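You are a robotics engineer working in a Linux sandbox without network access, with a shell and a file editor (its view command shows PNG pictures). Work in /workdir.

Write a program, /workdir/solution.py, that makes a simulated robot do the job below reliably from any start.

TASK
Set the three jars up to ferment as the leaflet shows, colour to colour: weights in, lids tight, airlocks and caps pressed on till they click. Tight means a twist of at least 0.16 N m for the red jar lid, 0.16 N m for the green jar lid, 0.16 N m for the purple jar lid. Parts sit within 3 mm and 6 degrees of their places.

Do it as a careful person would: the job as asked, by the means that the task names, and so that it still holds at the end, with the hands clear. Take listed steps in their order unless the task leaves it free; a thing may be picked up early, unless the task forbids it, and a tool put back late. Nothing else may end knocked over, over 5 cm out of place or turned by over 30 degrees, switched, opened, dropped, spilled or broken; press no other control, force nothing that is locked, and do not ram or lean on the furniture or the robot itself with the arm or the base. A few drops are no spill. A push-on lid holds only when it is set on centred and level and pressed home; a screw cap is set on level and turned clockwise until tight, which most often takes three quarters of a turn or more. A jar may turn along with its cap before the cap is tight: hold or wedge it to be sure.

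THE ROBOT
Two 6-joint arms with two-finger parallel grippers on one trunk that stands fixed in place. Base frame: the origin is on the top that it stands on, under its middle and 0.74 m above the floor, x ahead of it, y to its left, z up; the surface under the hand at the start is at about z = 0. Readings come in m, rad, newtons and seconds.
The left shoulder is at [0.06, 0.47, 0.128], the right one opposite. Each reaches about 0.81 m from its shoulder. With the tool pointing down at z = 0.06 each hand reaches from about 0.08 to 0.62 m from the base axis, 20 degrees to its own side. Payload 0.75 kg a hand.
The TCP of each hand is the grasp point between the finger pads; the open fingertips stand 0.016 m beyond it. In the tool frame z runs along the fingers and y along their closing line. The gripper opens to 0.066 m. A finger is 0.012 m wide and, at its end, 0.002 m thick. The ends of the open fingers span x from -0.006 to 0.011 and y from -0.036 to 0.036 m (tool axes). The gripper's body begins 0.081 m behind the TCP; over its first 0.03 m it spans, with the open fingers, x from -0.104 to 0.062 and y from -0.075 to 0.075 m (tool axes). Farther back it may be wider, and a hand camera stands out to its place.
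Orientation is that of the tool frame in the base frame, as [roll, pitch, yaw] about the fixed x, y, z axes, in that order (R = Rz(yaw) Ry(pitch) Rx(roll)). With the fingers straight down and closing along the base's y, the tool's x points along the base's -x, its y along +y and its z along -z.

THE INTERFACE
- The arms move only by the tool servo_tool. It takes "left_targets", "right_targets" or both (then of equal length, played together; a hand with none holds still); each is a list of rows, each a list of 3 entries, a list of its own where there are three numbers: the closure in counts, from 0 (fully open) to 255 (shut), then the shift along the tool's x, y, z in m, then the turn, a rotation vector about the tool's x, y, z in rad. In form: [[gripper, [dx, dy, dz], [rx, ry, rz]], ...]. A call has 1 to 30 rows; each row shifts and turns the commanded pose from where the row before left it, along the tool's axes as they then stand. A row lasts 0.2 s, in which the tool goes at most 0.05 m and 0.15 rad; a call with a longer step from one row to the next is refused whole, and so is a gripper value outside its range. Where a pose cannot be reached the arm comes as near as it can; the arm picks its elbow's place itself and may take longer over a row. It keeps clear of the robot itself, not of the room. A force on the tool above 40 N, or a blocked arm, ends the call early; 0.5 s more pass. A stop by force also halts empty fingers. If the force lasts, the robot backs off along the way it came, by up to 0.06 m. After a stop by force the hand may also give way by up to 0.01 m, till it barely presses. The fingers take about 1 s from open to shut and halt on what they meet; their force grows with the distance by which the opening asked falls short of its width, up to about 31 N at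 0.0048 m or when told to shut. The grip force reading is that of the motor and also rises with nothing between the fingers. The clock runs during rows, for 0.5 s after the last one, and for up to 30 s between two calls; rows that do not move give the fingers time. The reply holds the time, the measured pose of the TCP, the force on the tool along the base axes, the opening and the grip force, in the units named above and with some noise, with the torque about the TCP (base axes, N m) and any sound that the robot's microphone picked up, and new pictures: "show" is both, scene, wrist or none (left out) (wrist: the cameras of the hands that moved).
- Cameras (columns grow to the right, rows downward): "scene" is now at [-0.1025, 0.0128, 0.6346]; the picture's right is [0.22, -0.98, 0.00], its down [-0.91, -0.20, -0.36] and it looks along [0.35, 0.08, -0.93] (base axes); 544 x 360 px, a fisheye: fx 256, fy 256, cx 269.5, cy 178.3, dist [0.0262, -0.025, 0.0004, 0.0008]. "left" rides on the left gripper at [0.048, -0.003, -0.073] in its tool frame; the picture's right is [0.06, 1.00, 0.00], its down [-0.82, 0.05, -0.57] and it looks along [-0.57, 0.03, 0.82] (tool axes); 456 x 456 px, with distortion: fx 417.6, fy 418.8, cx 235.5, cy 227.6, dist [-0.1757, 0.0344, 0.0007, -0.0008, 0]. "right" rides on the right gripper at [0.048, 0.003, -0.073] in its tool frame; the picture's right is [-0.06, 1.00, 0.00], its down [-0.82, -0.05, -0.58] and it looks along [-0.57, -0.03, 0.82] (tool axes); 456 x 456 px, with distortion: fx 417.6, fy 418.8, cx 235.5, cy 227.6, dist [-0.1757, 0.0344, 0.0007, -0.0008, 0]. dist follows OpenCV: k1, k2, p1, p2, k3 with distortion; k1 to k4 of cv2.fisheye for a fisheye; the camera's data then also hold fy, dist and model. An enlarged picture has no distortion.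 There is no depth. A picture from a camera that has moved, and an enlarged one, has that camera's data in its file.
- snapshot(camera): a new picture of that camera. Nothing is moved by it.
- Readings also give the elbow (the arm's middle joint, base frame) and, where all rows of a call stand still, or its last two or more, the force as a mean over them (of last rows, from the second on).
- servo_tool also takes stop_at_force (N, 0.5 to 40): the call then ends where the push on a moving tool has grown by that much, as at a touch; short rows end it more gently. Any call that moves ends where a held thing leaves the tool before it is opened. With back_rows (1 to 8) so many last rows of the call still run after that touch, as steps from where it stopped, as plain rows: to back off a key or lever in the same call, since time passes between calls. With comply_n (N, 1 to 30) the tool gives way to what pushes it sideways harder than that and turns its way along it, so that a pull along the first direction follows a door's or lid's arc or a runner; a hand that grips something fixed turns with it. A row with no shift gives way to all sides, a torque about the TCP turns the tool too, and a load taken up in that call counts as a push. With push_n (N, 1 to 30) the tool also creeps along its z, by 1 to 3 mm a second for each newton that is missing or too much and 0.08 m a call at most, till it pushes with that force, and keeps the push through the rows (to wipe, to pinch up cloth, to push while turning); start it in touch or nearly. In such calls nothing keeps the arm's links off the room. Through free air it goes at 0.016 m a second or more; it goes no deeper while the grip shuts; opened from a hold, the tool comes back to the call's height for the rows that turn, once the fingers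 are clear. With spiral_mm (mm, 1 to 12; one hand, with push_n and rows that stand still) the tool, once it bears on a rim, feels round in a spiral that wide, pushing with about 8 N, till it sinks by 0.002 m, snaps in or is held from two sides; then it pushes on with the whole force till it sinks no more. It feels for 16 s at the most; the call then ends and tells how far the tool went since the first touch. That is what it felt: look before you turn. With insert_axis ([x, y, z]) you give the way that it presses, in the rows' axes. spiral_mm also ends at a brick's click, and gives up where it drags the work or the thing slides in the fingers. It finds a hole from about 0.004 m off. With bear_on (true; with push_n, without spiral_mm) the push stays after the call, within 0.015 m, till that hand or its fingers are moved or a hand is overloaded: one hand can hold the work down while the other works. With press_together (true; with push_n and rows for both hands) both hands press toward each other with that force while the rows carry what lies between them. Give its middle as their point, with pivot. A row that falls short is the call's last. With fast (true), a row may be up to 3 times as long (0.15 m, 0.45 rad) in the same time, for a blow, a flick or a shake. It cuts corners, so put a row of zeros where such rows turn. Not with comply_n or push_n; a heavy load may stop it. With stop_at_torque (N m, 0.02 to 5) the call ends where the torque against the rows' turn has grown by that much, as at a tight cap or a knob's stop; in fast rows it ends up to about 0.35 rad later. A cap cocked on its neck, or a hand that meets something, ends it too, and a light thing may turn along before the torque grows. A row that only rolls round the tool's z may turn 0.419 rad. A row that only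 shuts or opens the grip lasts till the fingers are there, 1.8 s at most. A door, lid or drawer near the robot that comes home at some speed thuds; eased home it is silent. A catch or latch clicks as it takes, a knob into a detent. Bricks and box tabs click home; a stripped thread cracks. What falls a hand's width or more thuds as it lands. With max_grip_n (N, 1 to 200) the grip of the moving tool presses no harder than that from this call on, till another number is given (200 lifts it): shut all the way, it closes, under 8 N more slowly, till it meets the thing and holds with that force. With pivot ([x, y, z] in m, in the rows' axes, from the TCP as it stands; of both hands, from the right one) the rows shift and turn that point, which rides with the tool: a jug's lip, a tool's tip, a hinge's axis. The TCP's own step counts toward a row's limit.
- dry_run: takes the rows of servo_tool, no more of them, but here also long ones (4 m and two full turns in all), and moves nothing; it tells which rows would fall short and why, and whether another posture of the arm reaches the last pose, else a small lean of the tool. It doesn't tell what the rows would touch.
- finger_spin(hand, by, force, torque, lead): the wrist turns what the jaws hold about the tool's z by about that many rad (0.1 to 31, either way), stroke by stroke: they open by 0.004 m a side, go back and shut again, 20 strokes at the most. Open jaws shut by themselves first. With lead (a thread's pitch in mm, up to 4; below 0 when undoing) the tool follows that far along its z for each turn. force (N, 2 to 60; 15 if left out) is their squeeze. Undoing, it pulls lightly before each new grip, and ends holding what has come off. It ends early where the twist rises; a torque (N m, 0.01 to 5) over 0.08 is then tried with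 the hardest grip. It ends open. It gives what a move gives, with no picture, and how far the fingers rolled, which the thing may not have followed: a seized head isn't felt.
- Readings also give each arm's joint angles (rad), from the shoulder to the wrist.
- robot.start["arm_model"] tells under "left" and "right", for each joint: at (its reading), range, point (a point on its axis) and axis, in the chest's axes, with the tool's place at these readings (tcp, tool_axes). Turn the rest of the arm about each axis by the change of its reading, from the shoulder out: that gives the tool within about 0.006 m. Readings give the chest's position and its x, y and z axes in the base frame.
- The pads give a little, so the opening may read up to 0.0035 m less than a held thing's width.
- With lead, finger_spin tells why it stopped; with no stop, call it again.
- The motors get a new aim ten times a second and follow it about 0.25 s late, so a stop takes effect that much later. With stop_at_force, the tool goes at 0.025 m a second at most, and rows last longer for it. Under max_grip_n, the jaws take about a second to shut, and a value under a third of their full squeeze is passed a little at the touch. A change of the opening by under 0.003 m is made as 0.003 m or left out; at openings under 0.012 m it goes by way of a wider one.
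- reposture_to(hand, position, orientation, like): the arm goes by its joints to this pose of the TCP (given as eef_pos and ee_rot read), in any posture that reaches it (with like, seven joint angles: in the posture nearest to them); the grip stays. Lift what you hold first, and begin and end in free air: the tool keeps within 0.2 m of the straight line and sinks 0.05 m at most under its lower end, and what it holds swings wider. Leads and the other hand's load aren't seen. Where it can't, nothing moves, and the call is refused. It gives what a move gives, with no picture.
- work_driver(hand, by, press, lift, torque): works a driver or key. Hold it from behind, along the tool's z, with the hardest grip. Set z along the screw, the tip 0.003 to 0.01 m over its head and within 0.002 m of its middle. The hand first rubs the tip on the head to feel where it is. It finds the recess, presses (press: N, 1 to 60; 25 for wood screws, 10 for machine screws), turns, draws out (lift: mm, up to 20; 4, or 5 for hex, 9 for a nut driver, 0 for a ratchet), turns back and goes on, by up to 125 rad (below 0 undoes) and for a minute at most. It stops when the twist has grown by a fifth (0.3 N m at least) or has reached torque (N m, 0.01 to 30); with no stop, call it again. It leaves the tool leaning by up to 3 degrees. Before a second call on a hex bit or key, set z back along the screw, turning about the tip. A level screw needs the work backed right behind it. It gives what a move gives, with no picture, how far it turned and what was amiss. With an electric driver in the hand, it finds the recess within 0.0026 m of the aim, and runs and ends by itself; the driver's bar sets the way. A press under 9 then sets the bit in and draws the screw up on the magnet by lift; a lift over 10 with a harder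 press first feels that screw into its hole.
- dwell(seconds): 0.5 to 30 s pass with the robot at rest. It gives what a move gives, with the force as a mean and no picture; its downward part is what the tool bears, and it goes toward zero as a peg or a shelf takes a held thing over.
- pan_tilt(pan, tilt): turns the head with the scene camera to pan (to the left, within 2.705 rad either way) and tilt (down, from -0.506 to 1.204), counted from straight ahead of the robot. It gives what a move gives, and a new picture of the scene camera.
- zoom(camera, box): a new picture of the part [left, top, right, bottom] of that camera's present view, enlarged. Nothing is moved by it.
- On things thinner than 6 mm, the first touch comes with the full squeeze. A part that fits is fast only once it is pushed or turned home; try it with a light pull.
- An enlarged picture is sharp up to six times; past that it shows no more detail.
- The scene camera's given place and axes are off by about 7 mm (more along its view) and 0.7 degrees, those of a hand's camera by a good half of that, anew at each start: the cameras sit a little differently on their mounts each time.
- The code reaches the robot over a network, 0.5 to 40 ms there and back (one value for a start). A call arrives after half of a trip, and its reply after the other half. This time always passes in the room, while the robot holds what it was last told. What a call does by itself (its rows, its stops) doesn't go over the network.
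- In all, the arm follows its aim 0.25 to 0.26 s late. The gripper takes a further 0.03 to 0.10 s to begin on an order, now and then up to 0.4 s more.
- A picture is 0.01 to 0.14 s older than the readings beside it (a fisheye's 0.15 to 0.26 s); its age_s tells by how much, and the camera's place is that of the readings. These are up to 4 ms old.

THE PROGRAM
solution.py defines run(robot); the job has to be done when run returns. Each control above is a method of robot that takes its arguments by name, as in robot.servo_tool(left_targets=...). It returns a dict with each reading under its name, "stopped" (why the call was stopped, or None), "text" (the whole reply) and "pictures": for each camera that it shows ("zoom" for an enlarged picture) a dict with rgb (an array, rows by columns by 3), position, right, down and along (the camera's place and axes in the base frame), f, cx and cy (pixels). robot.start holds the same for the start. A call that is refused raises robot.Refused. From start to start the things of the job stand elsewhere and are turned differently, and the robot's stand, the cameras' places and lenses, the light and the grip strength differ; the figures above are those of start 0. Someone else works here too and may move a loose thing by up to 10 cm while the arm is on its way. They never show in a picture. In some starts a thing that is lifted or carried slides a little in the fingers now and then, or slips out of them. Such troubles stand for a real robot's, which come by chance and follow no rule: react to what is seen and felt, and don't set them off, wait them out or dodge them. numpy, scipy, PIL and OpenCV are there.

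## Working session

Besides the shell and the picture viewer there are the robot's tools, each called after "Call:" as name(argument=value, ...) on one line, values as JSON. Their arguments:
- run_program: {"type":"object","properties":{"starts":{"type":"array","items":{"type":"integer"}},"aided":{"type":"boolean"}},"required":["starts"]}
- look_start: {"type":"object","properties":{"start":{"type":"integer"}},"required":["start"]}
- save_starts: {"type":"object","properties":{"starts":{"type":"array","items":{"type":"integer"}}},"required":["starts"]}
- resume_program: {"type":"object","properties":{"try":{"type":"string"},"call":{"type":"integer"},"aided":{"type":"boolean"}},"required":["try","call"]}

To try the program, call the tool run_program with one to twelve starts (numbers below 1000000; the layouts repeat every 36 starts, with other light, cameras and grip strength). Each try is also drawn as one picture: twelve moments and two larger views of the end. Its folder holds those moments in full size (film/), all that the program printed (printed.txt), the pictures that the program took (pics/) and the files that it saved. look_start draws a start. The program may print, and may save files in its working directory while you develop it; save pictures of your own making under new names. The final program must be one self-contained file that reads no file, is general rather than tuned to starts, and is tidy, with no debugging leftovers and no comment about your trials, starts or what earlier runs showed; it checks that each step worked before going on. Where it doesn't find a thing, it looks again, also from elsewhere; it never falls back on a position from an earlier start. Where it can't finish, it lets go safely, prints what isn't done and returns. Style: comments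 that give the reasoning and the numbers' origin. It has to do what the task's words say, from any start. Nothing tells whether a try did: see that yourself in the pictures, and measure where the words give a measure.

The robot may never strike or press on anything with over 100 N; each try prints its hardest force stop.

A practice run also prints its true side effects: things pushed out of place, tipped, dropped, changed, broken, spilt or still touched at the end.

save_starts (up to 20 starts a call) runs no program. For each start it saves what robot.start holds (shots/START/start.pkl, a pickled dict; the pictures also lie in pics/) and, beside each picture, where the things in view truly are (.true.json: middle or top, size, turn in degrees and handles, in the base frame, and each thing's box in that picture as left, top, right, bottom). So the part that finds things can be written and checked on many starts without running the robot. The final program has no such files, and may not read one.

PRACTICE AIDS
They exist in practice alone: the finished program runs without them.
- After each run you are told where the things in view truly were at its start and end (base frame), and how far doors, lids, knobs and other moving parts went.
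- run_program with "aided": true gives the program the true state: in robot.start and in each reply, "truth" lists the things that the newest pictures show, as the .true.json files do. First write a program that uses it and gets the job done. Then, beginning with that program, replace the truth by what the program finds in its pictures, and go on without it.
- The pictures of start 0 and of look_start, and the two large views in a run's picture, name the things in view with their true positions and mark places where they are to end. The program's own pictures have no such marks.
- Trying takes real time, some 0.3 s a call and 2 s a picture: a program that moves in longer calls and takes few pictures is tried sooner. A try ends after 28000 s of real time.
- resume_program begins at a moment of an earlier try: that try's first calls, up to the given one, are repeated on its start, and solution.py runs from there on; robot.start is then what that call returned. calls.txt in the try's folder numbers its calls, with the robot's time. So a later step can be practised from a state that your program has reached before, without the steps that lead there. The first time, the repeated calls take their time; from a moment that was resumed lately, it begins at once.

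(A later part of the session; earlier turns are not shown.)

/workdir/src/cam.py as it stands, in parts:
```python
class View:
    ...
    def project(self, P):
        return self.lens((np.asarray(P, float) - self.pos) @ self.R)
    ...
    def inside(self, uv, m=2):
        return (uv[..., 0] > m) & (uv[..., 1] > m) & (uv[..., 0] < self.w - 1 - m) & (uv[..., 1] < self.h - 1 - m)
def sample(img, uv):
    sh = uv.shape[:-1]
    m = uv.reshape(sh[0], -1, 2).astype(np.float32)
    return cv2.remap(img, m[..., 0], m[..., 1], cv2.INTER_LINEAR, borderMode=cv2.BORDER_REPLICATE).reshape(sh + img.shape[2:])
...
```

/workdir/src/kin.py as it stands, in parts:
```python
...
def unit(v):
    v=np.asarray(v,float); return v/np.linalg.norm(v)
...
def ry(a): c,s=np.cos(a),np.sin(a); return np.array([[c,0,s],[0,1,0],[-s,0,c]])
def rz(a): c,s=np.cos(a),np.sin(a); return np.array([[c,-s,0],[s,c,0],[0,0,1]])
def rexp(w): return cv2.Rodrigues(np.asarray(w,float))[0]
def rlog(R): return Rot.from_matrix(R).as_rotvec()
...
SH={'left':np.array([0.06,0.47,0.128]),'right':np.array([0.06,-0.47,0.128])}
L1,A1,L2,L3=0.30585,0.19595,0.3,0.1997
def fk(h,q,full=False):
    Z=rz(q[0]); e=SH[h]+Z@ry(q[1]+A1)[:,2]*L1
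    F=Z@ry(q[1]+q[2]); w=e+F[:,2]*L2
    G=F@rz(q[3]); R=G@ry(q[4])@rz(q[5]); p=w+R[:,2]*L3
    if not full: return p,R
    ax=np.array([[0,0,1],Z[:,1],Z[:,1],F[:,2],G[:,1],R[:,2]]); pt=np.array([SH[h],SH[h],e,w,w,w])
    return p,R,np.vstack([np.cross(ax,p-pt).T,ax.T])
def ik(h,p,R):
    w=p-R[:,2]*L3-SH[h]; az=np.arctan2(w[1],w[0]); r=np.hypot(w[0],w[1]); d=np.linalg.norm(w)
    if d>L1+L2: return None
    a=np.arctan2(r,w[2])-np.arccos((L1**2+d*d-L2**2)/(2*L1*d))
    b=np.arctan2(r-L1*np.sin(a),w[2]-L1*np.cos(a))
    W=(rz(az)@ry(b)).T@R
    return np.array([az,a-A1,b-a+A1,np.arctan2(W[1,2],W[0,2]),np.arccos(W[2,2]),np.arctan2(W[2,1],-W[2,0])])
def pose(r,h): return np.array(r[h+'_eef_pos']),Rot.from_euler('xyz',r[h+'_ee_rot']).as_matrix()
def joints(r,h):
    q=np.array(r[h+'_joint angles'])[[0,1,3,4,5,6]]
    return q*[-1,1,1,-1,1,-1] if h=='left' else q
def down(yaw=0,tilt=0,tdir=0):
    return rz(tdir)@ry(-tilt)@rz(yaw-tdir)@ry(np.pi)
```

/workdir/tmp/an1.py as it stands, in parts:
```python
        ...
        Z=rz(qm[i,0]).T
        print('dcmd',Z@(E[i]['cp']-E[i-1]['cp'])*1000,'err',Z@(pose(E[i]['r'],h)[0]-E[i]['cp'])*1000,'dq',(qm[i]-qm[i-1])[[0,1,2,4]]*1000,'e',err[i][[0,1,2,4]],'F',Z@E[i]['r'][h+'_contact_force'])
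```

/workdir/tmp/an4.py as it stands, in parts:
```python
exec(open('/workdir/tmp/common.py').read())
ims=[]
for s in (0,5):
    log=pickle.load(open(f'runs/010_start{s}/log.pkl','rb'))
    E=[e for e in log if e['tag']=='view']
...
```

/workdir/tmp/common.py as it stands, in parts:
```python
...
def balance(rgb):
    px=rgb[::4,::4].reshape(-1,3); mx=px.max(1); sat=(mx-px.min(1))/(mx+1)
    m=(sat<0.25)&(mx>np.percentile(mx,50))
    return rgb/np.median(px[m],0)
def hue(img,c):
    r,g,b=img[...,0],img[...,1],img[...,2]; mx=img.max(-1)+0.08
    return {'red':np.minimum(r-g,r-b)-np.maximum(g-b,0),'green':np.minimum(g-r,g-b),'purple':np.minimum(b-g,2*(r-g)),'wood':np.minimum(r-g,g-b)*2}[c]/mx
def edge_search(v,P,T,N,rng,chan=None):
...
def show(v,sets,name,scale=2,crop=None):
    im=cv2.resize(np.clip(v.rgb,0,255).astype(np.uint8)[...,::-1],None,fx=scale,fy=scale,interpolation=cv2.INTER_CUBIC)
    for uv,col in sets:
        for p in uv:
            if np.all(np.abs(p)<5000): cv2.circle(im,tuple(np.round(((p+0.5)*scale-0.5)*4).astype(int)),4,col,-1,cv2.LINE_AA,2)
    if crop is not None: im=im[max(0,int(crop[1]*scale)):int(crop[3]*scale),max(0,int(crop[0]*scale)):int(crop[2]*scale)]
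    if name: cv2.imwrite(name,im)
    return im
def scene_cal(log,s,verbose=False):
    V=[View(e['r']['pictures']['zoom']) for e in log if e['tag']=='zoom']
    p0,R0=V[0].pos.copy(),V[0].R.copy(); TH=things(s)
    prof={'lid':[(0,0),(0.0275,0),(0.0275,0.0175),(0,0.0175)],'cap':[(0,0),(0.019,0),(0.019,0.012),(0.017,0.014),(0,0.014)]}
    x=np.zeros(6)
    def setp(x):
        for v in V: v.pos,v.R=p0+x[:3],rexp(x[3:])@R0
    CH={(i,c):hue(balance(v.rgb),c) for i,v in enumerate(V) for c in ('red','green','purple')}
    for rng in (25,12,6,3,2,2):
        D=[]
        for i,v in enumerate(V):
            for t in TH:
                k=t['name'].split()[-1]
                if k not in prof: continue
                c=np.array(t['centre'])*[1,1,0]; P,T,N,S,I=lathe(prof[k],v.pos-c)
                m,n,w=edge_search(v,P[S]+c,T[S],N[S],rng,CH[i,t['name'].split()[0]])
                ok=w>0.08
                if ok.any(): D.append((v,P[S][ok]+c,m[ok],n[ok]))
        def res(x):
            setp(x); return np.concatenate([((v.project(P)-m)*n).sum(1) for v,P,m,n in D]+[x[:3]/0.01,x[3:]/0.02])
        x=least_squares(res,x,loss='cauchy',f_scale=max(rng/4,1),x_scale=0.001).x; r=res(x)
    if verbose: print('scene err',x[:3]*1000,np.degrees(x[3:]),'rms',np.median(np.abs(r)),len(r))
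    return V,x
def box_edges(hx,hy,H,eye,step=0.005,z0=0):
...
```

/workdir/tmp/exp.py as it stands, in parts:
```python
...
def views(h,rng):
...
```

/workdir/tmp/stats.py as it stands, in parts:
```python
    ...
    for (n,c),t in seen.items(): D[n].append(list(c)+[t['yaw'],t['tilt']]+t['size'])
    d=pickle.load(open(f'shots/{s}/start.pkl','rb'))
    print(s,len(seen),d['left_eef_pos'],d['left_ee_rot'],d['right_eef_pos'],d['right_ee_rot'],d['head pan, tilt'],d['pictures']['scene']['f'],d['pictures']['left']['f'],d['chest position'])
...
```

View /workdir/tmp/g.png

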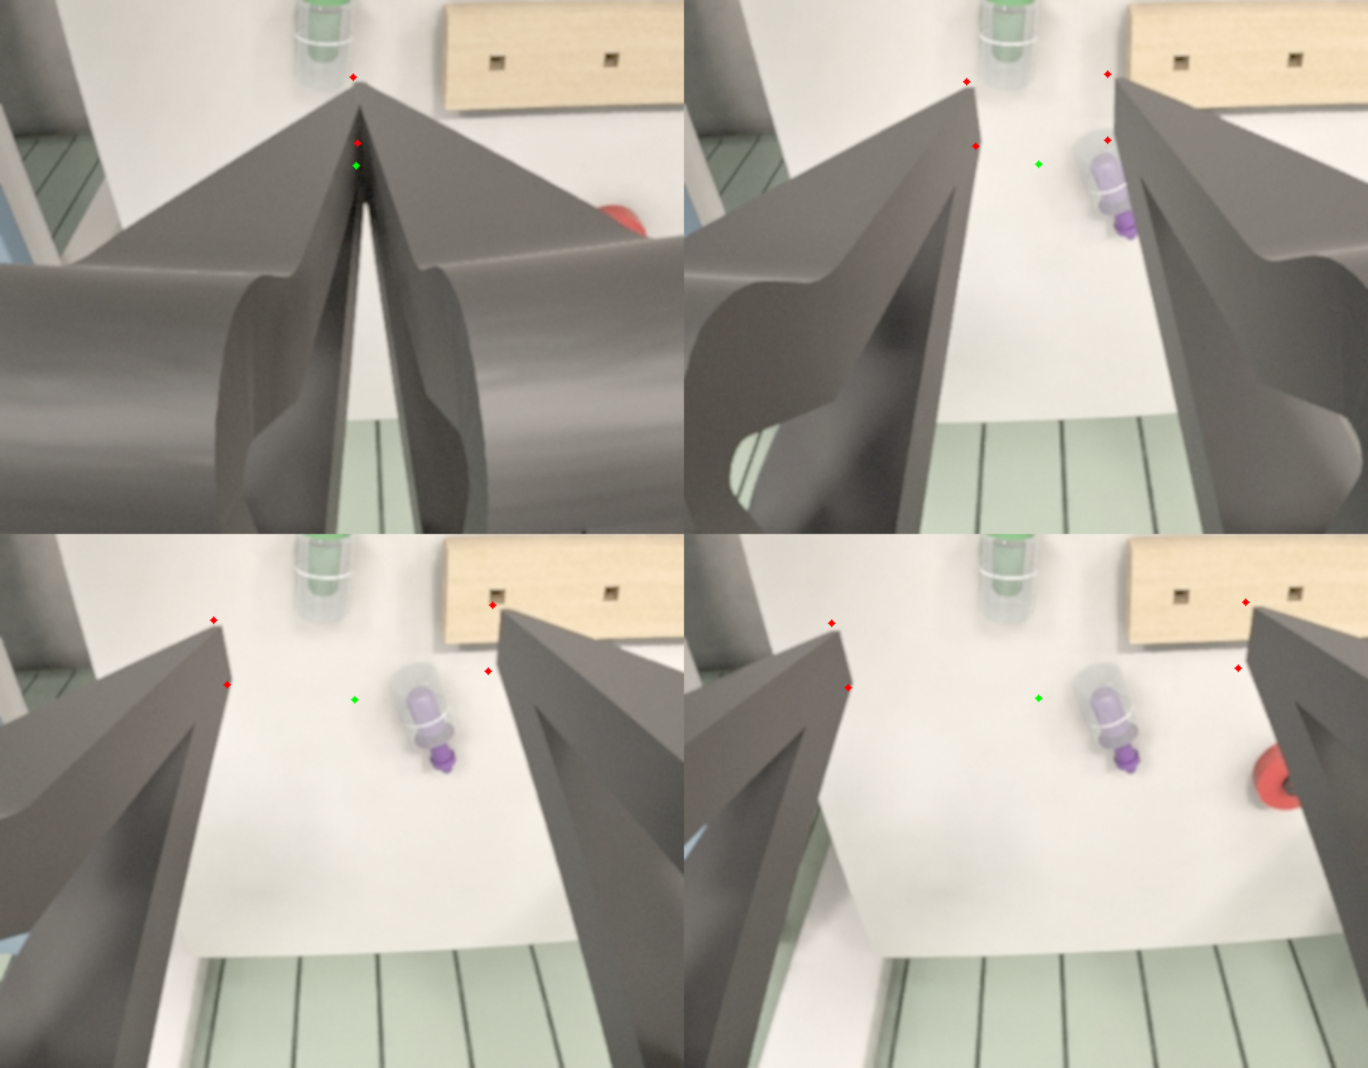

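```bash
cd /workdir; cat > tmp/an5.py <<'E'
exec(open('/workdir/tmp/common.py').read())
from scipy.sparse import lil_matrix
cams=[]
def toolview(r,h):
    v=View(r['pictures'][h]); p,R=pose(r,h); v.pos,v.R=R.T@(v.pos-p),R.T@v.R; v.p0,v.R0=v.pos.copy(),v.R.copy(); v.wd=r[h+'_width']; v.lum=np.log(balance(v.rgb).max(-1)+0.25); return v
for s in range(36):
    d=pickle.load(open(f'shots/{s}/start.pkl','rb'))
    for h in SH:
        L=[toolview(d,h)]
        if s in (0,5):
            log=pickle.load(open(f'runs/010_start{s}/log.pkl','rb')); L+=[toolview(e['r'],h) for e in log if e['tag']=='finger' and e['h']==h and e['r'][h+'_width']>0.01]
        cams.append(L)
N0=np.array([np.r_[c[0].p0*1000,np.degrees(rlog(cams[i%2][0].R0.T@c[0].R0)),c[0].f,c[0].c] for i,c in enumerate(cams)]); print(N0[::2].mean(0),N0[::2].std(0),N0[1::2].mean(0))
# g: xa ya | xb yb | za zb | xo yo | xc yc | xd yd   (mm)
g0=np.array([5,0,-5,0,16,16,5,1,14,22,-14,3.])
def lines(g):
    g=g/1000
    return [(np.array([g[0],g[1],g[4]]),np.array([g[2],g[3],g[5]])),(np.array([g[6],g[7],g[4]]),np.array([g[8],g[9],-0.02])),(np.array([g[2],g[3],g[5]]),np.array([g[10],g[11],-0.035]))]
tt=[np.linspace(.2,.8,6),np.linspace(.06,1,14),np.linspace(.05,1,16)]
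def pts(g,w):
    P,T,N=[],[],[]
    for s in (1,-1):
        for (a,b),t,n in zip(lines(g),tt,([0,-1,0],[.5,.5,1],[0,-1,0])):
            m=np.array([1,s,1]); P.append((a+(b-a)*t[:,None]+[0,w/2,0])*m); T.append(np.tile(unit(b-a)*m,(len(t),1))); N.append(np.tile(n*m,(len(t),1)))
    return map(np.concatenate,(P,T,N))
def setp(c,x):
    for v in c: v.pos,v.R=v.p0+x[:3]/1000,rexp(np.radians(x[3:]))@v.R0
X=np.zeros((len(cams),6)); g=g0.copy()
for it,rng in enumerate((25,14,8,5,3,2,2)):
    D=[]
    for c,x in zip(cams,X):
        setp(c,x); d=[]
        for v in c:
            P,T,N=pts(g,v.wd); m,n,w=edge_search(v,P,T,N,rng,-v.lum); d.append((v,m,n,w>0.15))
        D.append(d)
    def rc(i,g,x):
        setp(cams[i],x); return np.concatenate([((v.project(next(pts(g,v.wd)))-m)*n).sum(1)[ok] for v,m,n,ok in D[i]]+[x/[2.5,2.5,2.5,.25,.25,.25]*0.5])
    for _ in range(4):
        H=np.zeros((12,12));b=np.zeros(12);keep=[]
        for i in range(len(cams)):
            r=rc(i,g,X[i]); Jg=np.stack([rc(i,g+e*1e-3,X[i])-r for e in np.eye(12)],1)/1e-3; Jx=np.stack([rc(i,g,X[i]+e*1e-3)-r for e in np.eye(6)],1)/1e-3
            w=1/(1+(r/max(rng/3,.5))**2); w[-6:]=1; A=np.linalg.inv(Jx.T*w@Jx); C=Jg.T*w@Jx; bx=Jx.T*w@r
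            H+=Jg.T*w@Jg-C@A@C.T; b+=Jg.T*w@r-C@A@bx; keep.append((A,C,bx))
        dg=-np.linalg.solve(H+np.eye(12)*0.01,b+0.01*(g-g0)); g+=dg
        for i,(A,C,bx) in enumerate(keep): X[i]-=A@(bx+C.T@dg)
    print(rng,g.round(2),np.median(np.abs(np.concatenate([rc(i,g,X[i])[:-6] for i in range(len(cams))]))))
print(X.mean(0),X.std(0)); print(X[[0,1,10,11]]); print('sd',np.sqrt(np.diag(np.linalg.inv(H)))*.3)
ims=[]
for i in (0,11,20,31):
    setp(cams[i],X[i])
    for v in cams[i][:2]: ims.append(show(v,[(v.project(next(pts(g,v.wd))),(0,255,0))],None,1))
cv2.imwrite('tmp/g.png',np.vstack([np.hstack(ims[:3]),np.hstack(ims[3:6])]))
pickle.dump((g,X),open('tmp/handeye.pkl','wb'))
E
time python3 tmp/an5.py
```

```text
[ 47.6307  -2.9495 -72.8352   0.0676   0.0669  -0.1167 417.6    418.8    235.5    227.6   ] [0.4398 0.2643 0.2515 0.0683 0.0677 0.0595 0.     0.     0.     0.    ] [ 47.6435   2.9562 -73.3802   0.122    0.0367   0.0007 417.6    418.8    235.5    227.6   ]
25 [ -6.83  -0.36  -2.88   0.24  21.35  19.85   7.78   1.6   17.    16.09 -21.43   5.57] 0.4288389092374407
14 [-19.3   -3.43  -2.81   0.27  11.31  15.52   9.11   3.92  15.43  17.65 -21.25   5.35] 0.23405187705550023
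8 [ 11.06   6.07  -4.6    0.72  28.73   9.88   5.41  -3.39  15.02  18.21 -20.77   5.17] 0.11308817700460429
5 [  1.05   2.18  -0.98  -0.23  10.1   19.69   8.73   5.29  15.43  17.07 -20.55   5.09] 0.13149462040833448
3 [  0.57  -4.97  -0.01  -0.51   8.76  22.6    9.28   5.64  15.13  17.92 -20.69   5.13] 0.10907565966299557
2 [  5.53  -1.69   0.    -0.53  19.09  22.84   7.23   1.12  15.04  18.11 -20.68   5.14] 0.08600012467745216
2 [  6.71  -2.05  -0.1   -0.5   16.38  22.37   7.72   2.26  15.1   17.85 -20.58   5.11] 0.0837472738676227
[-0.0134  0.3578 -0.0371 -0.0892 -0.0007 -0.0358] [2.7442 2.3244 4.7243 0.2347 0.2198 0.3613]
[[ 2.2904 -2.9979  1.7309 -0.1142  0.1523 -0.0977]
 [ 2.316   1.0239 -3.5137 -0.2265 -0.0798  0.0253]
 [ 0.0376 -2.1217  0.7088  0.109  -0.1051 -0.0136]
 [ 3.1041 -0.3195  1.3083  0.2408 -0.2282  0.4665]]
sd [16.3786  3.2551  0.1894  0.0254 10.4085  0.2389  2.1308  4.4457  0.186   0.1451  0.1923  0.0268]
real	0m19.410s
user	0m16.761s
sys	0m0.689s
```

View /workdir/tmp/g.png

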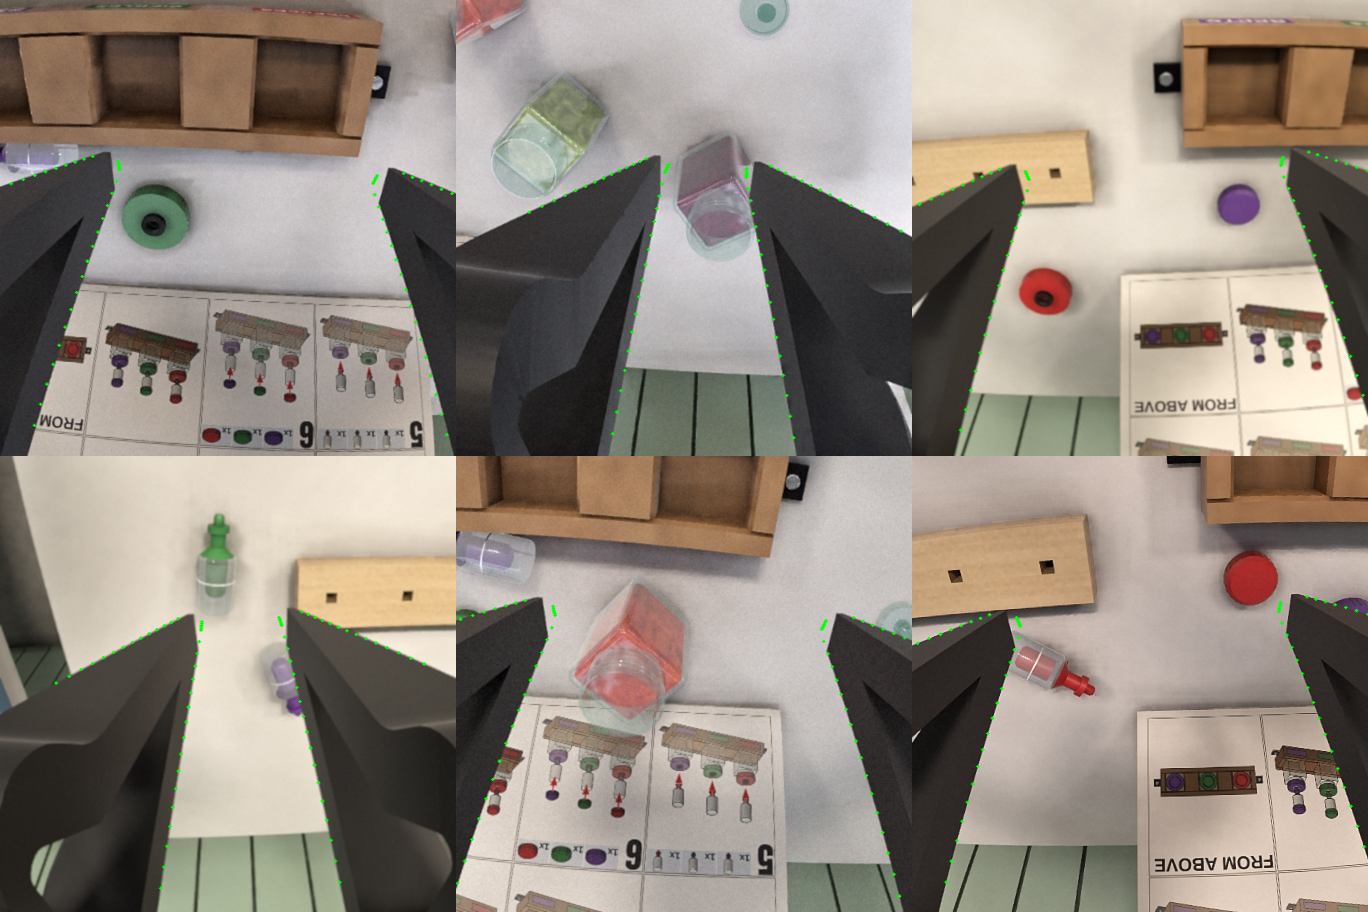

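```bash
cd /workdir; python3 - <<'E'
s=open('tmp/an5.py').read()
s=s.replace("g0=np.array([5,0,-5,0,16,16,5,1,14,22,-14,3.])","g0=np.array([5,0,-5,0,16,16,5,1,15,18,-20.6,5.1]); PW=np.array([1e5,1,1,1,1e5,1e5,1,1e5,.01,.01,.01,.01])")
s=s.replace("dg=-np.linalg.solve(H+np.eye(12)*0.01,b+0.01*(g-g0))","dg=-np.linalg.solve(H+np.diag(PW),b+PW*(g-g0))").replace("np.linalg.inv(H)","np.linalg.inv(H+np.diag(PW))")
open('tmp/an5.py','w').write(s)
E
python3 tmp/an5.py | tail -8
```

```text
2 [  5.     0.05  -3.31   0.    16.    16.     6.78   1.    13.75  17.58 -21.64   5.06] 0.10255497625360897
2 [  5.     0.05  -3.28   0.    16.    16.     6.81   1.    13.75  17.64 -21.62   5.06] 0.10159083630827864
[-1.2126  0.4541 -0.6513 -0.0962 -0.0218 -0.0218] [2.7434 2.3663 4.6842 0.2637 0.2291 0.4348]
[[ 1.1673 -3.0273  1.1571 -0.1692  0.0366 -0.088 ]
 [ 1.1645  0.9531 -4.0172 -0.2492 -0.1714 -0.005 ]
 [-1.1543 -2.1323  0.1017  0.0926 -0.1539 -0.0109]
 [ 1.9709 -0.3635  0.6558  0.2445 -0.3076  0.4333]]
sd [0.0009 0.0149 0.1375 0.013  0.0009 0.0009 0.1366 0.0009 0.1403 0.1109 0.1432 0.0198]
```

```bash
cd /workdir; sed -i 's/g0=np.array(\[5,0,-5,0,16,16,5,1,15,18,-20.6,5.1\]); PW=np.array(\[1e5,1,1,1,1e5,1e5,1,1e5/g0=np.array([8,0,-2,0,16,16,8,1,15,18,-20.6,5.1]); PW=np.array([1e5,1,.01,1,1e5,1e5,.01,1e5/' tmp/an5.py; python3 tmp/an5.py | tail -7
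cat > tmp/an3.py <<'E'
exec(open('/workdir/tmp/common.py').read())
g,HE=pickle.load(open('tmp/handeye.pkl','rb')); g=g/1000
DIM=np.array([0.0437,0.15,0.038])
def fmask(v,w):
    m=np.zeros((v.h,v.w),np.uint8)
    for s in (1,-1):
        A,C,B,D=np.array([g[6],0,.016]),np.array([g[8],g[9],-.02]),np.array([g[2],0,.016]),np.array([g[10],g[11],-.035])
        t=np.linspace(0,1,12)[:,None]
        P=np.vstack([(A+(C-A)*t*1.25)[::-1],B+(D-B)*t*1.25]); uv=v.project((P+[0,w/2,0])*[1,s,1])
        uv=np.vstack([uv,[uv[-1,0],900],[228+s*600,900],[228+s*600,uv[0,1]]])
        cv2.fillPoly(m,[np.round(uv).astype(np.int32)],1)
    return cv2.dilate(m,np.ones((7,7))).astype(np.float32)
def satch(B): return np.clip(np.max([hue(B,c) for c in ('wood','red','green','purple')],0),0,0.3)
def rackpts(v,c,Rk): return box_edges(*DIM,Rk.T@(v.pos-c))
def fit_scene(V):
    CH=[satch(balance(v.rgb)) for v in V]; best=-1
    for y in np.arange(-0.1,0.15,0.004):
      for x0 in np.arange(0.33,0.38,0.005):
        c=np.array([x0,y,0]); sc=0
        for v,ch in zip(V[:3],CH):
            P,T,N,S=rackpts(v,c,np.eye(3)); ui,uo=v.project(P[S]-N[S]*.003+c),v.project(P[S]+N[S]*.003+c); sc+=((sample(ch,ui[None])-sample(ch,uo[None]))*v.inside(uo)).sum()
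        if sc>best: best,x=sc,np.array([x0,y,0])
    for rng in (8,6,3,2,2):
        D=[];c=np.r_[x[:2],0];Rk=rz(x[2])
        for v,ch in zip(V,CH):
            P,T,N,S=rackpts(v,c,Rk); m,n,w=edge_search(v,P[S]@Rk.T+c,T[S]@Rk.T,N[S]@Rk.T,rng,ch if rng>2 else None); ok=w>0.05
            if ok.any(): D.append((v,P[S][ok],m[ok],n[ok]))
        res=lambda x:np.concatenate([((v.project(P@rz(x[2]).T+np.r_[x[:2],0])-m)*n).sum(1) for v,P,m,n in D])
        x=least_squares(res,x,loss='cauchy',f_scale=max(rng/4,.5),x_scale=0.001).x
    print('rack',x,np.median(np.abs(res(x)))); return x
OUT=[]
for s in (0,5):
    log=pickle.load(open(f'runs/010_start{s}/log.pkl','rb'))
    V,x=scene_cal(log,s)
    k=fit_scene(V)
    c=np.r_[k[:2],0];Rk=rz(k[2]); ims=[]; ALL=[]
    for e in log:
        if e['tag']!='view': continue
        h=e['h']; v=View(e['r']['pictures'][h]); B=balance(v.rgb); ch=satch(B)
        p,R=pose(e['r'],h); he=HE[2*s+(h=='right')]; cp=R.T@(v.pos-p)+he[:3]/1000; cR=rexp(np.radians(he[3:]))@R.T@v.R
        v.pos,v.R=cp,cR; dark=fmask(v,0.066)
        def setp(x): Rt=rexp(x[3:])@R; v.pos,v.R=p+x[:3]+Rt@cp,Rt@cR
        setp(np.zeros(6)); P,T,N,S=rackpts(v,c,Rk); Pi=(P[S]-N[S]*0.003)@Rk.T+c; Po=(P[S]+N[S]*0.003)@Rk.T+c
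        cb=cv2.GaussianBlur(ch,(0,0),2); best=-1e9
        for w in np.radians(np.stack(np.meshgrid(*[np.arange(-5,5.1,1)]*3),-1).reshape(-1,3)):
            setp(np.r_[0,0,0,w]); ui,uo=v.project(Pi)[None],v.project(Po)[None]
            sc=((sample(cb,ui)-sample(cb,uo))*v.inside(uo)*(1-sample(dark,uo))).sum()
            if sc>best: best,x=sc,np.r_[0,0,0,w]
        for rng in (10,8,5,3,2,2):
            setp(x); P,T,N,S=rackpts(v,c,Rk)
            P,T,N=P[S],T[S],N[S]
            m,n,w=edge_search(v,P@Rk.T+c,T@Rk.T,N@Rk.T,rng,ch if rng>3 else None); ok=(w>(0.08 if rng>3 else 8))&(sample(dark,m[:,None])[:,0]<.1)
            Pw=P[ok]@Rk.T+c;m,n=m[ok],n[ok]
            def res(x): setp(x); return np.r_[((v.project(Pw)-m)*n).sum(1),x[:3]/0.01,x[3:]/0.1]
            o=least_squares(res,x,loss='cauchy',f_scale=max(rng/4,.5),x_scale=0.001); x=o.x
        r=res(x); q=joints(e['r'],h); Z=rz(q[0]).T
        OUT.append(dict(s=s,h=h,q=q,p=p,R=R,cp=cp,cR=cR,P=P[ok],c=c,Rk=Rk,m=m,n=n,x=x,v=v,cmd=(e['cp'],e['cR']),F=e['r'][h+'_contact_force']))
        with np.printoptions(formatter={'float':lambda x:'%6.1f'%x}):
            if s==5: print(h[0],np.degrees(q).round().astype(int),'dp',Z@x[:3]*1000,'dR arm',Z@np.degrees(x[3:]),len(m),'%.2f'%np.median(np.abs(r)))
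pickle.dump(OUT,open('tmp/views.pkl','wb'))
E
time python3 tmp/an3.py
```

```text
2 [  8.     0.06  -1.82   0.    16.    16.     8.26   1.    15.15  17.69 -20.19   5.06] 0.10179714748778274
[-0.0064  0.428  -0.0997 -0.0807  0.0023 -0.0194] [2.7991 2.4516 4.6167 0.2629 0.23   0.404 ]
[[ 2.5678 -3.0279  1.1092 -0.1714  0.0743 -0.0869]
 [ 2.5622  0.9587 -4.0575 -0.2416 -0.137  -0.0061]
 [ 0.2372 -2.1353  0.0507  0.0863 -0.1102 -0.0086]
 [ 3.3707 -0.3764  0.6115  0.2436 -0.271   0.4252]]
sd [0.0009 0.015  0.1788 0.013  0.0009 0.0009 0.1777 0.0009 0.1795 0.1114 0.1805 0.0198]
rack [ 0.3502  0.0503 -0.0004] 0.4552044595255387
rack [ 0.3503  0.0012 -0.0002] 0.4588630090437308
l [-50  38  34   0 109 151] dp [   1.3   -1.8    2.0] dR arm [  -0.5   -2.0    1.5] 100 0.08
l [-62  30  45   8  91 151] dp [  14.7   22.9    2.0] dR arm [  -7.4    1.4    1.3] 121 0.07
l [-48  30  55 -11  84 146] dp [   2.9   -2.8    4.2] dR arm [  -0.5   -1.5    1.6] 124 0.09
l [-38  21  61 -16  92 102] dp [   3.4    2.0    0.7] dR arm [  -1.3   -0.7    1.9] 129 0.09
l [-49   2  93   5  69  96] dp [   0.3   -2.0    1.9] dR arm [  -1.1   -2.1    1.1] 125 0.05
l [-60  15  76  14  80  91] dp [   2.8   -0.6    2.3] dR arm [  -1.7   -1.9    0.8] 107 0.07
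l [-50  40  27   0 113  82] dp [  -1.6   -0.2    0.7] dR arm [  -1.0   -2.4    1.6] 111 0.10
l [-54  10  86   3  69  68] dp [   1.6   -3.7    2.2] dR arm [  -1.2   -2.3    1.1] 116 0.05
l [-53  -1  92   3  73  42] dp [   0.8   -2.6    1.8] dR arm [  -1.4   -2.5    1.0] 130 0.13
l [-57  41  25   0 113  25] dp [   1.7   -3.4    0.9] dR arm [  -1.0   -2.4    1.4] 95 0.08
l [-52   3  89  -9  74 -24] dp [   1.0   -0.2    2.9] dR arm [  -1.6   -2.1    1.5] 142 0.12
l [-59  23  60   0  97 -30] dp [ -27.0  -25.6   -9.5] dR arm [   5.6  -10.0   -0.8] 121 0.11
l [-56   4  84  -9  78 -43] dp [  -0.1   -0.6    2.8] dR arm [  -1.5   -2.5    1.5] 143 0.13
l [-64   4  88   3  70 -71] dp [   1.3   -2.4    4.8] dR arm [  -1.5   -2.8    1.0] 143 0.10
l [-61  37  37   0 106 -86] dp [   0.4   -4.6    1.8] dR arm [  -0.2   -2.8    1.3] 102 0.09
l [ -66   17   72    5   76 -107] dp [  -2.4  -13.9   -1.6] dR arm [   2.1   -4.0    1.1] 104 0.09
l [-62  10  92  23  44 144] dp [   0.6   -2.6    6.2] dR arm [  -2.6   -2.4    0.2] 118 0.18
l [-64   4  96  30  43 137] dp [   0.4   -1.6    6.0] dR arm [  -2.9   -2.3   -0.1] 129 0.15
l [-72  -2 106  54  38 113] dp [  -3.6  -14.6    2.9] dR arm [  -0.6   -2.9   -1.1] 136 0.18
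l [-75  -2 106  60  51  99] dp [  -0.8  -14.8    1.0] dR arm [  -0.3   -2.7   -1.1] 129 0.14
l [-76   7 107  74  45  82] dp [  -1.8   -0.3   -3.9] dR arm [  -4.5   -3.3   -2.3] 70 0.12
l [-71  -6 125  95  36  69] dp [  -3.0  -14.5   -2.0] dR arm [  -1.7   -1.2   -1.4] 128 0.16
r [  53   30   47    6   87 -158] dp [  -2.1   -5.4    6.5] dR arm [   0.1    0.7    1.1] 111 0.04
r [  59   34   43    1   86 -151] dp [   1.6   -3.8   -1.9] dR arm [   1.2    1.3    1.0] 97 0.04
r [  55   24   65    1   75 -149] dp [  -0.1    0.1   -0.6] dR arm [   0.0    0.5    0.9] 90 0.05
r [ 63  32  41  -9  92 -95] dp [  -1.0   -1.5   -1.6] dR arm [   0.3    0.5    0.8] 94 0.05
r [ 59  24  55 -10  89 -90] dp [  -4.2    0.8   -0.9] dR arm [  -0.3   -0.2    0.7] 114 0.12
r [ 50  25  56  10  85 -79] dp [   1.8   -0.5    2.4] dR arm [  -0.2    0.8    1.3] 97 0.08
r [ 58  44  26   0 110 -39] dp [   0.4   -0.7   -0.5] dR arm [   0.4    0.4    1.0] 96 0.05
r [ 69  23  62 -11  83   0] dp [   0.5   -2.3   -0.2] dR arm [   0.0    0.6    0.9] 92 0.10
r [59 18 76  4 71  8] dp [  -2.0    6.7    8.6] dR arm [  -1.7    1.6   -0.2] 97 0.12
r [ 59  37  36   0 106  11] dp [   0.4    0.0   -0.1] dR arm [  -0.2    0.3    0.9] 90 0.07
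r [71 17 70 -9 80 56] dp [   0.4   -2.5    0.3] dR arm [  -0.2    0.8    0.7] 131 0.06
r [ 62  39  34   0 107  76] dp [  -0.5   -3.1   -0.1] dR arm [   0.2    0.8    0.9] 104 0.10
r [64 27 58  4 80 99] dp [  -2.5    2.8   -1.7] dR arm [  -1.7    0.1    0.9] 110 0.11
r [ 64  26  64  -2  74 115] dp [  -0.7    5.8    8.2] dR arm [  -0.4    0.0    1.2] 88 0.08
r [ 70  31  46 -10  88 117] dp [  -1.8   -2.3   -0.2] dR arm [  -0.3    0.9    0.7] 91 0.11
r [ 69  31  45  -8  88 137] dp [  27.2   -1.5    0.6] dR arm [   0.6    5.7   -1.3] 114 0.14
r [  70   16   89  -49   38 -116] dp [  -0.1   -2.7   -2.0] dR arm [  -0.6    0.7   -0.0] 85 0.05
r [  75   14   87  -52   47 -111] dp [  -1.8    0.4   -1.4] dR arm [  -1.4    0.6   -0.1] 99 0.11
r [  76   23   70  -50   63 -108] dp [  -1.4   -1.3   -1.4] dR arm [  -0.5    0.8   -0.1] 120 0.18
r [  75   21   81  -51   55 -106] dp [  -0.8   -1.2   -1.3] dR arm [  -0.8    0.7   -0.0] 95 0.08
r [ 78  20  84 -59  56 -97] dp [   2.6    0.4    1.4] dR arm [  -1.3    2.9   -1.1] 94 0.21
r [ 76  14 103 -83  41 -78] dp [  14.0    3.2    7.0] dR arm [  -1.6    4.3   -2.3] 80 0.18
real	0m38.600s
user	0m37.460s
sys	0m1.227s
```

```bash
cd /workdir; cat > tmp/an6.py <<'E'
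exec(open('/workdir/tmp/common.py').read())
OUT=pickle.load(open('tmp/views.pkl','rb'))
def grav(h,q):
    # torques of unit masses (arbitrary scale) : gripper mass 0.1 m past the wrist, forearm, upper arm
    p,R,J=fk(h,q,True); Z=rz(q[0]); e=SH[h]+Z@ry(q[1]+A1)[:,2]*L1; w=p-R[:,2]*L3
    ax=J[3:].T; pt=np.array([SH[h],SH[h],e,w,w,w]); t=np.zeros(6)
    for m,c,last in ((0.8,(SH[h]+e)/2+(e-SH[h])*.2,2),(0.7,(e+w)/2,3),(0.9,w+R[:,2]*0.085,6)):
        t[:last]+=(ax*np.cross(c-pt,[0,0,-9.81*m])).sum(1)[:last]
    return t
def model(o,z,kind):
    h=o['h']; q=o['qq']; dq=z[:6].copy()
    if 'g' in kind: dq+=z[6:12]*o['tau']
    if 'b' in kind: dq+=z[18:24]*np.sign(o['lag'])
    if 's' in kind: dq+=z[24:30]*(q-o['qm'])
    if 'k' in kind: dq+=z[30:36]*np.tanh(o['tau']/0.1)
    p,R=fk(h,q+dq)
    if 't' in kind: p=p+z[12:15]*0.3
    if 'm' in kind: p=p+R@z[15:18]*0.3
    return p,R
for s in (0,5):
  for h in SH:
    O=[o for o in OUT if o['s']==s and o['h']==h]
    for o in O:
        o['qq']=ik(h,o['p'],o['R']); o['tau']=grav(h,o['qq']); o['lag']=ik(h,*o['cmd'])-o['qq']; o['Pw']=o['P']@o['Rk'].T+o['c']
    for o in O: o['qm']=np.mean([a['qq'] for a in O],0)
    for kind in ('o','ot','om','og','ogt','ogtm','ogtmb','ogtmk','ogtms'):
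        def res(z,split=False):
            r=[]
            for o in O:
                p,R=model(o,z,kind); v=o['v']; v.pos,v.R=p+R@o['cp'],R@o['cR']; r.append(((v.project(o['Pw'])-o['m'])*o['n']).sum(1))
            return r if split else np.concatenate(r+[z/0.03])
        z=np.zeros(36)
        for fs in (5,1): z=least_squares(res,z,loss='cauchy',f_scale=fs,x_scale=0.001,max_nfev=15).x
        r=res(z,True); med=np.array([np.median(np.abs(a)) for a in r])
        with np.printoptions(formatter={'float':lambda x:'%5.1f'%x}):
            print(s,h,kind.ljust(6),'%.2f %.2f'%(np.median(med),np.percentile(med,85)),'off',np.degrees(z[:6]),*(['g',np.degrees(z[7:11])] if 'g' in kind else []),*(['t',z[12:15]*300] if 't' in kind else []),*(['m',z[15:18]*300] if 'm' in kind else []),*(['b',np.degrees(z[18:24])] if 'b' in kind else []),*(['s',np.degrees(z[24:30])] if 's' in kind else []),*(['k',np.degrees(z[30:36])] if 'k' in kind else []))
E
time python3 tmp/an6.py
```

```text
0 left o      1.00 2.08 off [  0.1  -0.6   0.6  -1.6  -1.6   1.4]
0 left ot     0.46 1.24 off [  1.0  -0.2  -0.4  -1.3  -1.5   2.1] t [-11.6  -0.9  -3.0]
0 left om     0.61 1.01 off [ -0.0   0.3  -0.2  -1.5  -1.2   1.0] m [ -0.1  -1.8  -2.8]
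0 left og     0.69 1.79 off [  0.2  -1.3   2.9  -1.6  -1.5   1.5] g [  0.1  -0.6   0.6   0.3]
0 left ogt    0.43 0.99 off [  1.1   0.7  -2.1  -1.2  -1.5   2.3] g [ -0.1   0.3  -0.5  -0.5] t [-15.2   0.6  -2.0]
0 left ogtm   0.35 0.52 off [  0.7   0.6  -1.4  -1.3  -1.5   1.7] g [ -0.0   0.2  -0.3  -0.3] t [ -9.8   2.2   0.1] m [ -0.1  -1.0  -0.1]
0 left ogtmb  0.31 0.51 off [  0.7   0.8  -1.7  -1.3  -1.5   1.7] g [ -0.0   0.2  -0.3  -0.3] t [-10.0   2.8   0.9] m [ -0.2  -1.0   0.4] b [ -0.0   0.0  -0.0   0.0   0.0  -0.0]
0 left ogtmk  0.34 0.52 off [  0.7   0.3  -0.6  -1.3  -1.6   1.7] g [ -0.0   0.2  -0.0   0.0] t [ -9.6   2.1   0.5] m [ -0.1  -1.0   0.5] k [  0.0   0.3  -0.6  -0.0  -0.1   0.0]
0 left ogtms  0.34 0.52 off [  0.7   0.8  -1.5  -1.4  -1.6   1.7] g [ -0.0   0.2  -0.5  -0.1] t [-10.4   2.5   2.7] m [ -0.0  -1.0   1.0] s [ -0.2  -0.3  -0.2  -0.3  -0.1   0.0]
0 right o      0.72 1.61 off [  0.6   0.1  -0.2  -2.1   0.6  -1.7]
0 right ot     0.79 1.34 off [  0.3  -0.1   0.1  -2.3   0.5  -1.9] t [ -3.5   3.3   0.2]
0 right om     0.41 0.55 off [  0.7   0.4  -0.5  -2.2   0.7  -1.5] m [ -1.3   0.9   0.1]
0 right og     0.88 1.15 off [  0.7   0.7  -0.9  -2.2   0.8  -1.8] g [ -0.1   0.1   0.4   0.3]
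0 right ogt    0.59 0.87 off [  0.4  -2.4   1.8  -2.5   0.7  -1.9] g [  0.1  -0.1   1.0   0.3] t [ -0.5   8.7  -6.2]
0 right ogtm   0.34 0.47 off [  0.8  -1.2   0.2  -2.3   0.7  -1.4] g [  0.1   0.0   0.5   0.2] t [  2.0   2.0  -3.1] m [ -1.1   0.9   1.2]
0 right ogtmb  0.34 0.55 off [  0.8  -0.8  -0.1  -2.3   0.7  -1.4] g [  0.0   0.1   0.6   0.3] t [  1.6   1.4  -2.4] m [ -1.3   0.9   1.7] b [ -0.0   0.0   0.0   0.0   0.0  -0.0]
0 right ogtmk  0.35 0.49 off [  0.8  -0.6   0.1  -2.3   0.7  -1.4] g [  0.1   0.0   0.7   0.6] t [  1.9   1.9  -2.7] m [ -1.1   0.9   1.7] k [  0.0  -0.6   0.1  -0.0  -0.1   0.0]
0 right ogtms  0.32 0.50 off [  0.8  -1.2   0.2  -2.3   0.4  -1.3] g [  0.1  -0.0   0.8   0.5] t [  1.6  -0.7  -0.2] m [ -1.0   1.0   2.2] s [ -0.5  -0.6  -0.2   0.0  -0.2  -0.0]
5 left o      0.84 1.74 off [ -0.4  -1.1   1.1  -0.3  -2.3  -1.6]
5 left ot     0.49 0.83 off [  0.3  -1.0   0.1   0.1  -2.2  -0.9] t [-11.4   0.5  -6.5]
5 left om     0.62 0.86 off [ -0.5  -0.4   0.6  -0.1  -2.0  -2.0] m [  0.5  -1.8  -3.3]
5 left og     0.66 1.08 off [ -0.3  -1.5   3.6  -0.3  -2.2  -1.6] g [  0.1  -0.7   0.7   0.5]
5 left ogt    0.40 0.73 off [  0.4  -0.4  -0.7   0.3  -2.2  -0.8] g [ -0.1   0.1  -0.4  -0.6] t [-14.2   1.0  -6.3]
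5 left ogtm   0.26 0.36 off [ -0.1  -0.6   0.3   0.1  -2.2  -1.5] g [ -0.0  -0.1  -0.1  -0.2] t [ -7.9   2.2  -4.8] m [  0.2  -1.1  -0.8]
5 left ogtmb  0.24 0.35 off [  0.0  -0.5  -0.0   0.1  -2.2  -1.4] g [ -0.0   0.0  -0.2  -0.3] t [ -9.2   2.3  -4.1] m [  0.1  -1.0  -0.4] b [ -0.0  -0.0   0.0   0.0   0.0  -0.1]
5 left ogtmk  0.26 0.37 off [ -0.1  -0.4   0.2   0.1  -2.2  -1.5] g [ -0.0  -0.1   0.2   0.2] t [ -7.6   2.1  -4.5] m [  0.2  -1.1  -0.2] k [  0.0  -0.4   0.2  -0.0  -0.1   0.0]
5 left ogtms  0.25 0.44 off [  0.1  -0.9  -0.9   0.1  -2.3  -1.3] g [ -0.0   0.4  -0.0  -0.2] t [ -8.4   1.2  -7.4] m [  0.4  -1.0  -1.4] s [ -0.2   0.1  -0.2   0.0   0.2  -0.1]
5 right o      0.59 0.86 off [ -0.1  -0.3   0.0   0.0   0.5  -1.0]
5 right ot     0.57 0.79 off [  0.1  -0.3   0.2   0.1   0.6  -0.8] t [  2.6  -0.4   0.5]
5 right om     0.27 0.39 off [ -0.1   0.1  -0.3   0.0   0.7  -1.1] m [ -1.4  -0.4   1.0]
5 right og     0.54 0.75 off [ -0.1  -0.7  -1.4  -0.1   0.6  -1.1] g [  0.1   0.3   0.1   0.8]
5 right ogt    0.54 0.72 off [  0.1  -2.7   1.4  -0.0   0.6  -0.9] g [  0.2  -0.1   0.6   0.7] t [  4.5   4.1  -3.9]
5 right ogtm   0.22 0.34 off [ -0.1   0.2  -0.3   0.0   0.9  -1.1] g [ -0.0  -0.0  -0.2  -0.0] t [  0.5   1.1  -2.1] m [ -1.2  -0.4  -0.7]
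5 right ogtmb  0.22 0.38 off [ -0.1   0.7  -1.0   0.0   0.9  -1.1] g [ -0.1   0.1  -0.4  -0.2] t [  0.1  -0.2  -1.6] m [ -1.3  -0.4  -0.8] b [ -0.0  -0.0   0.0  -0.0   0.0   0.0]
5 right ogtmk  0.24 0.34 off [ -0.1   0.2  -0.3   0.0   0.9  -1.1] g [ -0.0   0.0  -0.1  -0.3] t [ -0.0   0.7  -1.5] m [ -1.3  -0.4  -0.3] k [ -0.0   0.2  -0.3  -0.0   0.1   0.0]
5 right ogtms  0.25 0.33 off [ -0.1   0.2  -1.2   0.0   0.7  -1.0] g [  0.0   0.1   0.3   0.3] t [  0.0  -1.7   1.1] m [ -1.1  -0.4   0.5] s [ -0.4  -0.3   0.1   0.1   0.1  -0.0]
real	0m55.773s
user	1m44.252s
sys	0m0.512s
```

```bash
cd /workdir
cat > tmp/exp.py <<'E'
import pickle
np.set_printoptions(precision=1,suppress=True,linewidth=200,formatter={'float':lambda x:'%5.1f'%x})
class B:
    def __init__(s,robot,h):
        s.robot,s.h=robot,h; s.r=robot.start; s.cmd=s.q(); s.lag=np.array([[-3.5,-27,-10,-4,-5,-4],[1.5,12,8,4,5,3]])/1000; s.g=0; s.log=[]
    def q(s): return ik(s.h,*pose(s.r,s.h))
    def send(s,Q,**kw):
        rows=[];p,R=fk(s.h,s.cmd)
        for q in Q:
            p2,R2=fk(s.h,q); rows.append([s.g,(R.T@(p2-p)).tolist(),rlog(R.T@R2).tolist()]); p,R=p2,R2
        q0=s.q(); s.r=s.robot.servo_tool(**{s.h+'_targets':rows},**kw); s.cmd=Q[-1]
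        s.log.append((q0,np.array(Q),s.q(),s.r))
    def repo(s,p,R):
        t=s.r['clock']
        s.r=s.robot.reposture_to(hand=s.h,position=list(map(float,p)),orientation=Rot.from_matrix(R).as_euler('xyz').tolist()); s.cmd=ik(s.h,p,R)
        print('repo %.1fs'%(s.r['clock']-t),(pose(s.r,s.h)[0]-p)*1000,(s.cmd-s.q())*1000,s.r['stopped'])
    def move(s,qd,step,hold=0):
        q0=s.q(); d=qd-q0; mid=s.lag.mean(0)
        e=np.where(d>0.001,s.lag[1],np.where(d<-0.001,s.lag[0],mid))
        n=max(1,int(np.ceil(np.linalg.norm(fk(s.h,qd)[0]-fk(s.h,q0)[0])/step)))
        s.send([q0+d*t+e for t in np.arange(1,n+1)/n]+[qd+e]*hold)
def run(robot):
    a=B(robot,'left'); rng=np.random.default_rng(0)
    Rr=B(robot,'right'); Rr.repo(np.array([0.33,-0.47,0.28]),down())
    c=np.array([0.33,0.1,0.18])
    a.repo(c,down()); print(a.r['text'])
    for d in ([0,0,0.02],[0,0,0],[0.003,0,0],[0.02,0,0],[0,0,0],[0,0,0]): a.repo(c+d,down())
    for step,hold in ((0.02,0),(0.02,3),(0.004,0)):
        for i in range(10):
            T=c+rng.normal(size=3)*0.012; qd=ik('left',T,down()); out=[]
            for k in range(3):
                a.move(qd,step,hold); out.append((pose(a.r,'left')[0]-T)*1000)
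            print(step,hold,*out)
        a.repo(*fk('left',a.cmd))
    pickle.dump(a.log,open('log.pkl','wb'))
E
cat src/kin.py tmp/exp.py > solution.py
```

```text
(no output)
```

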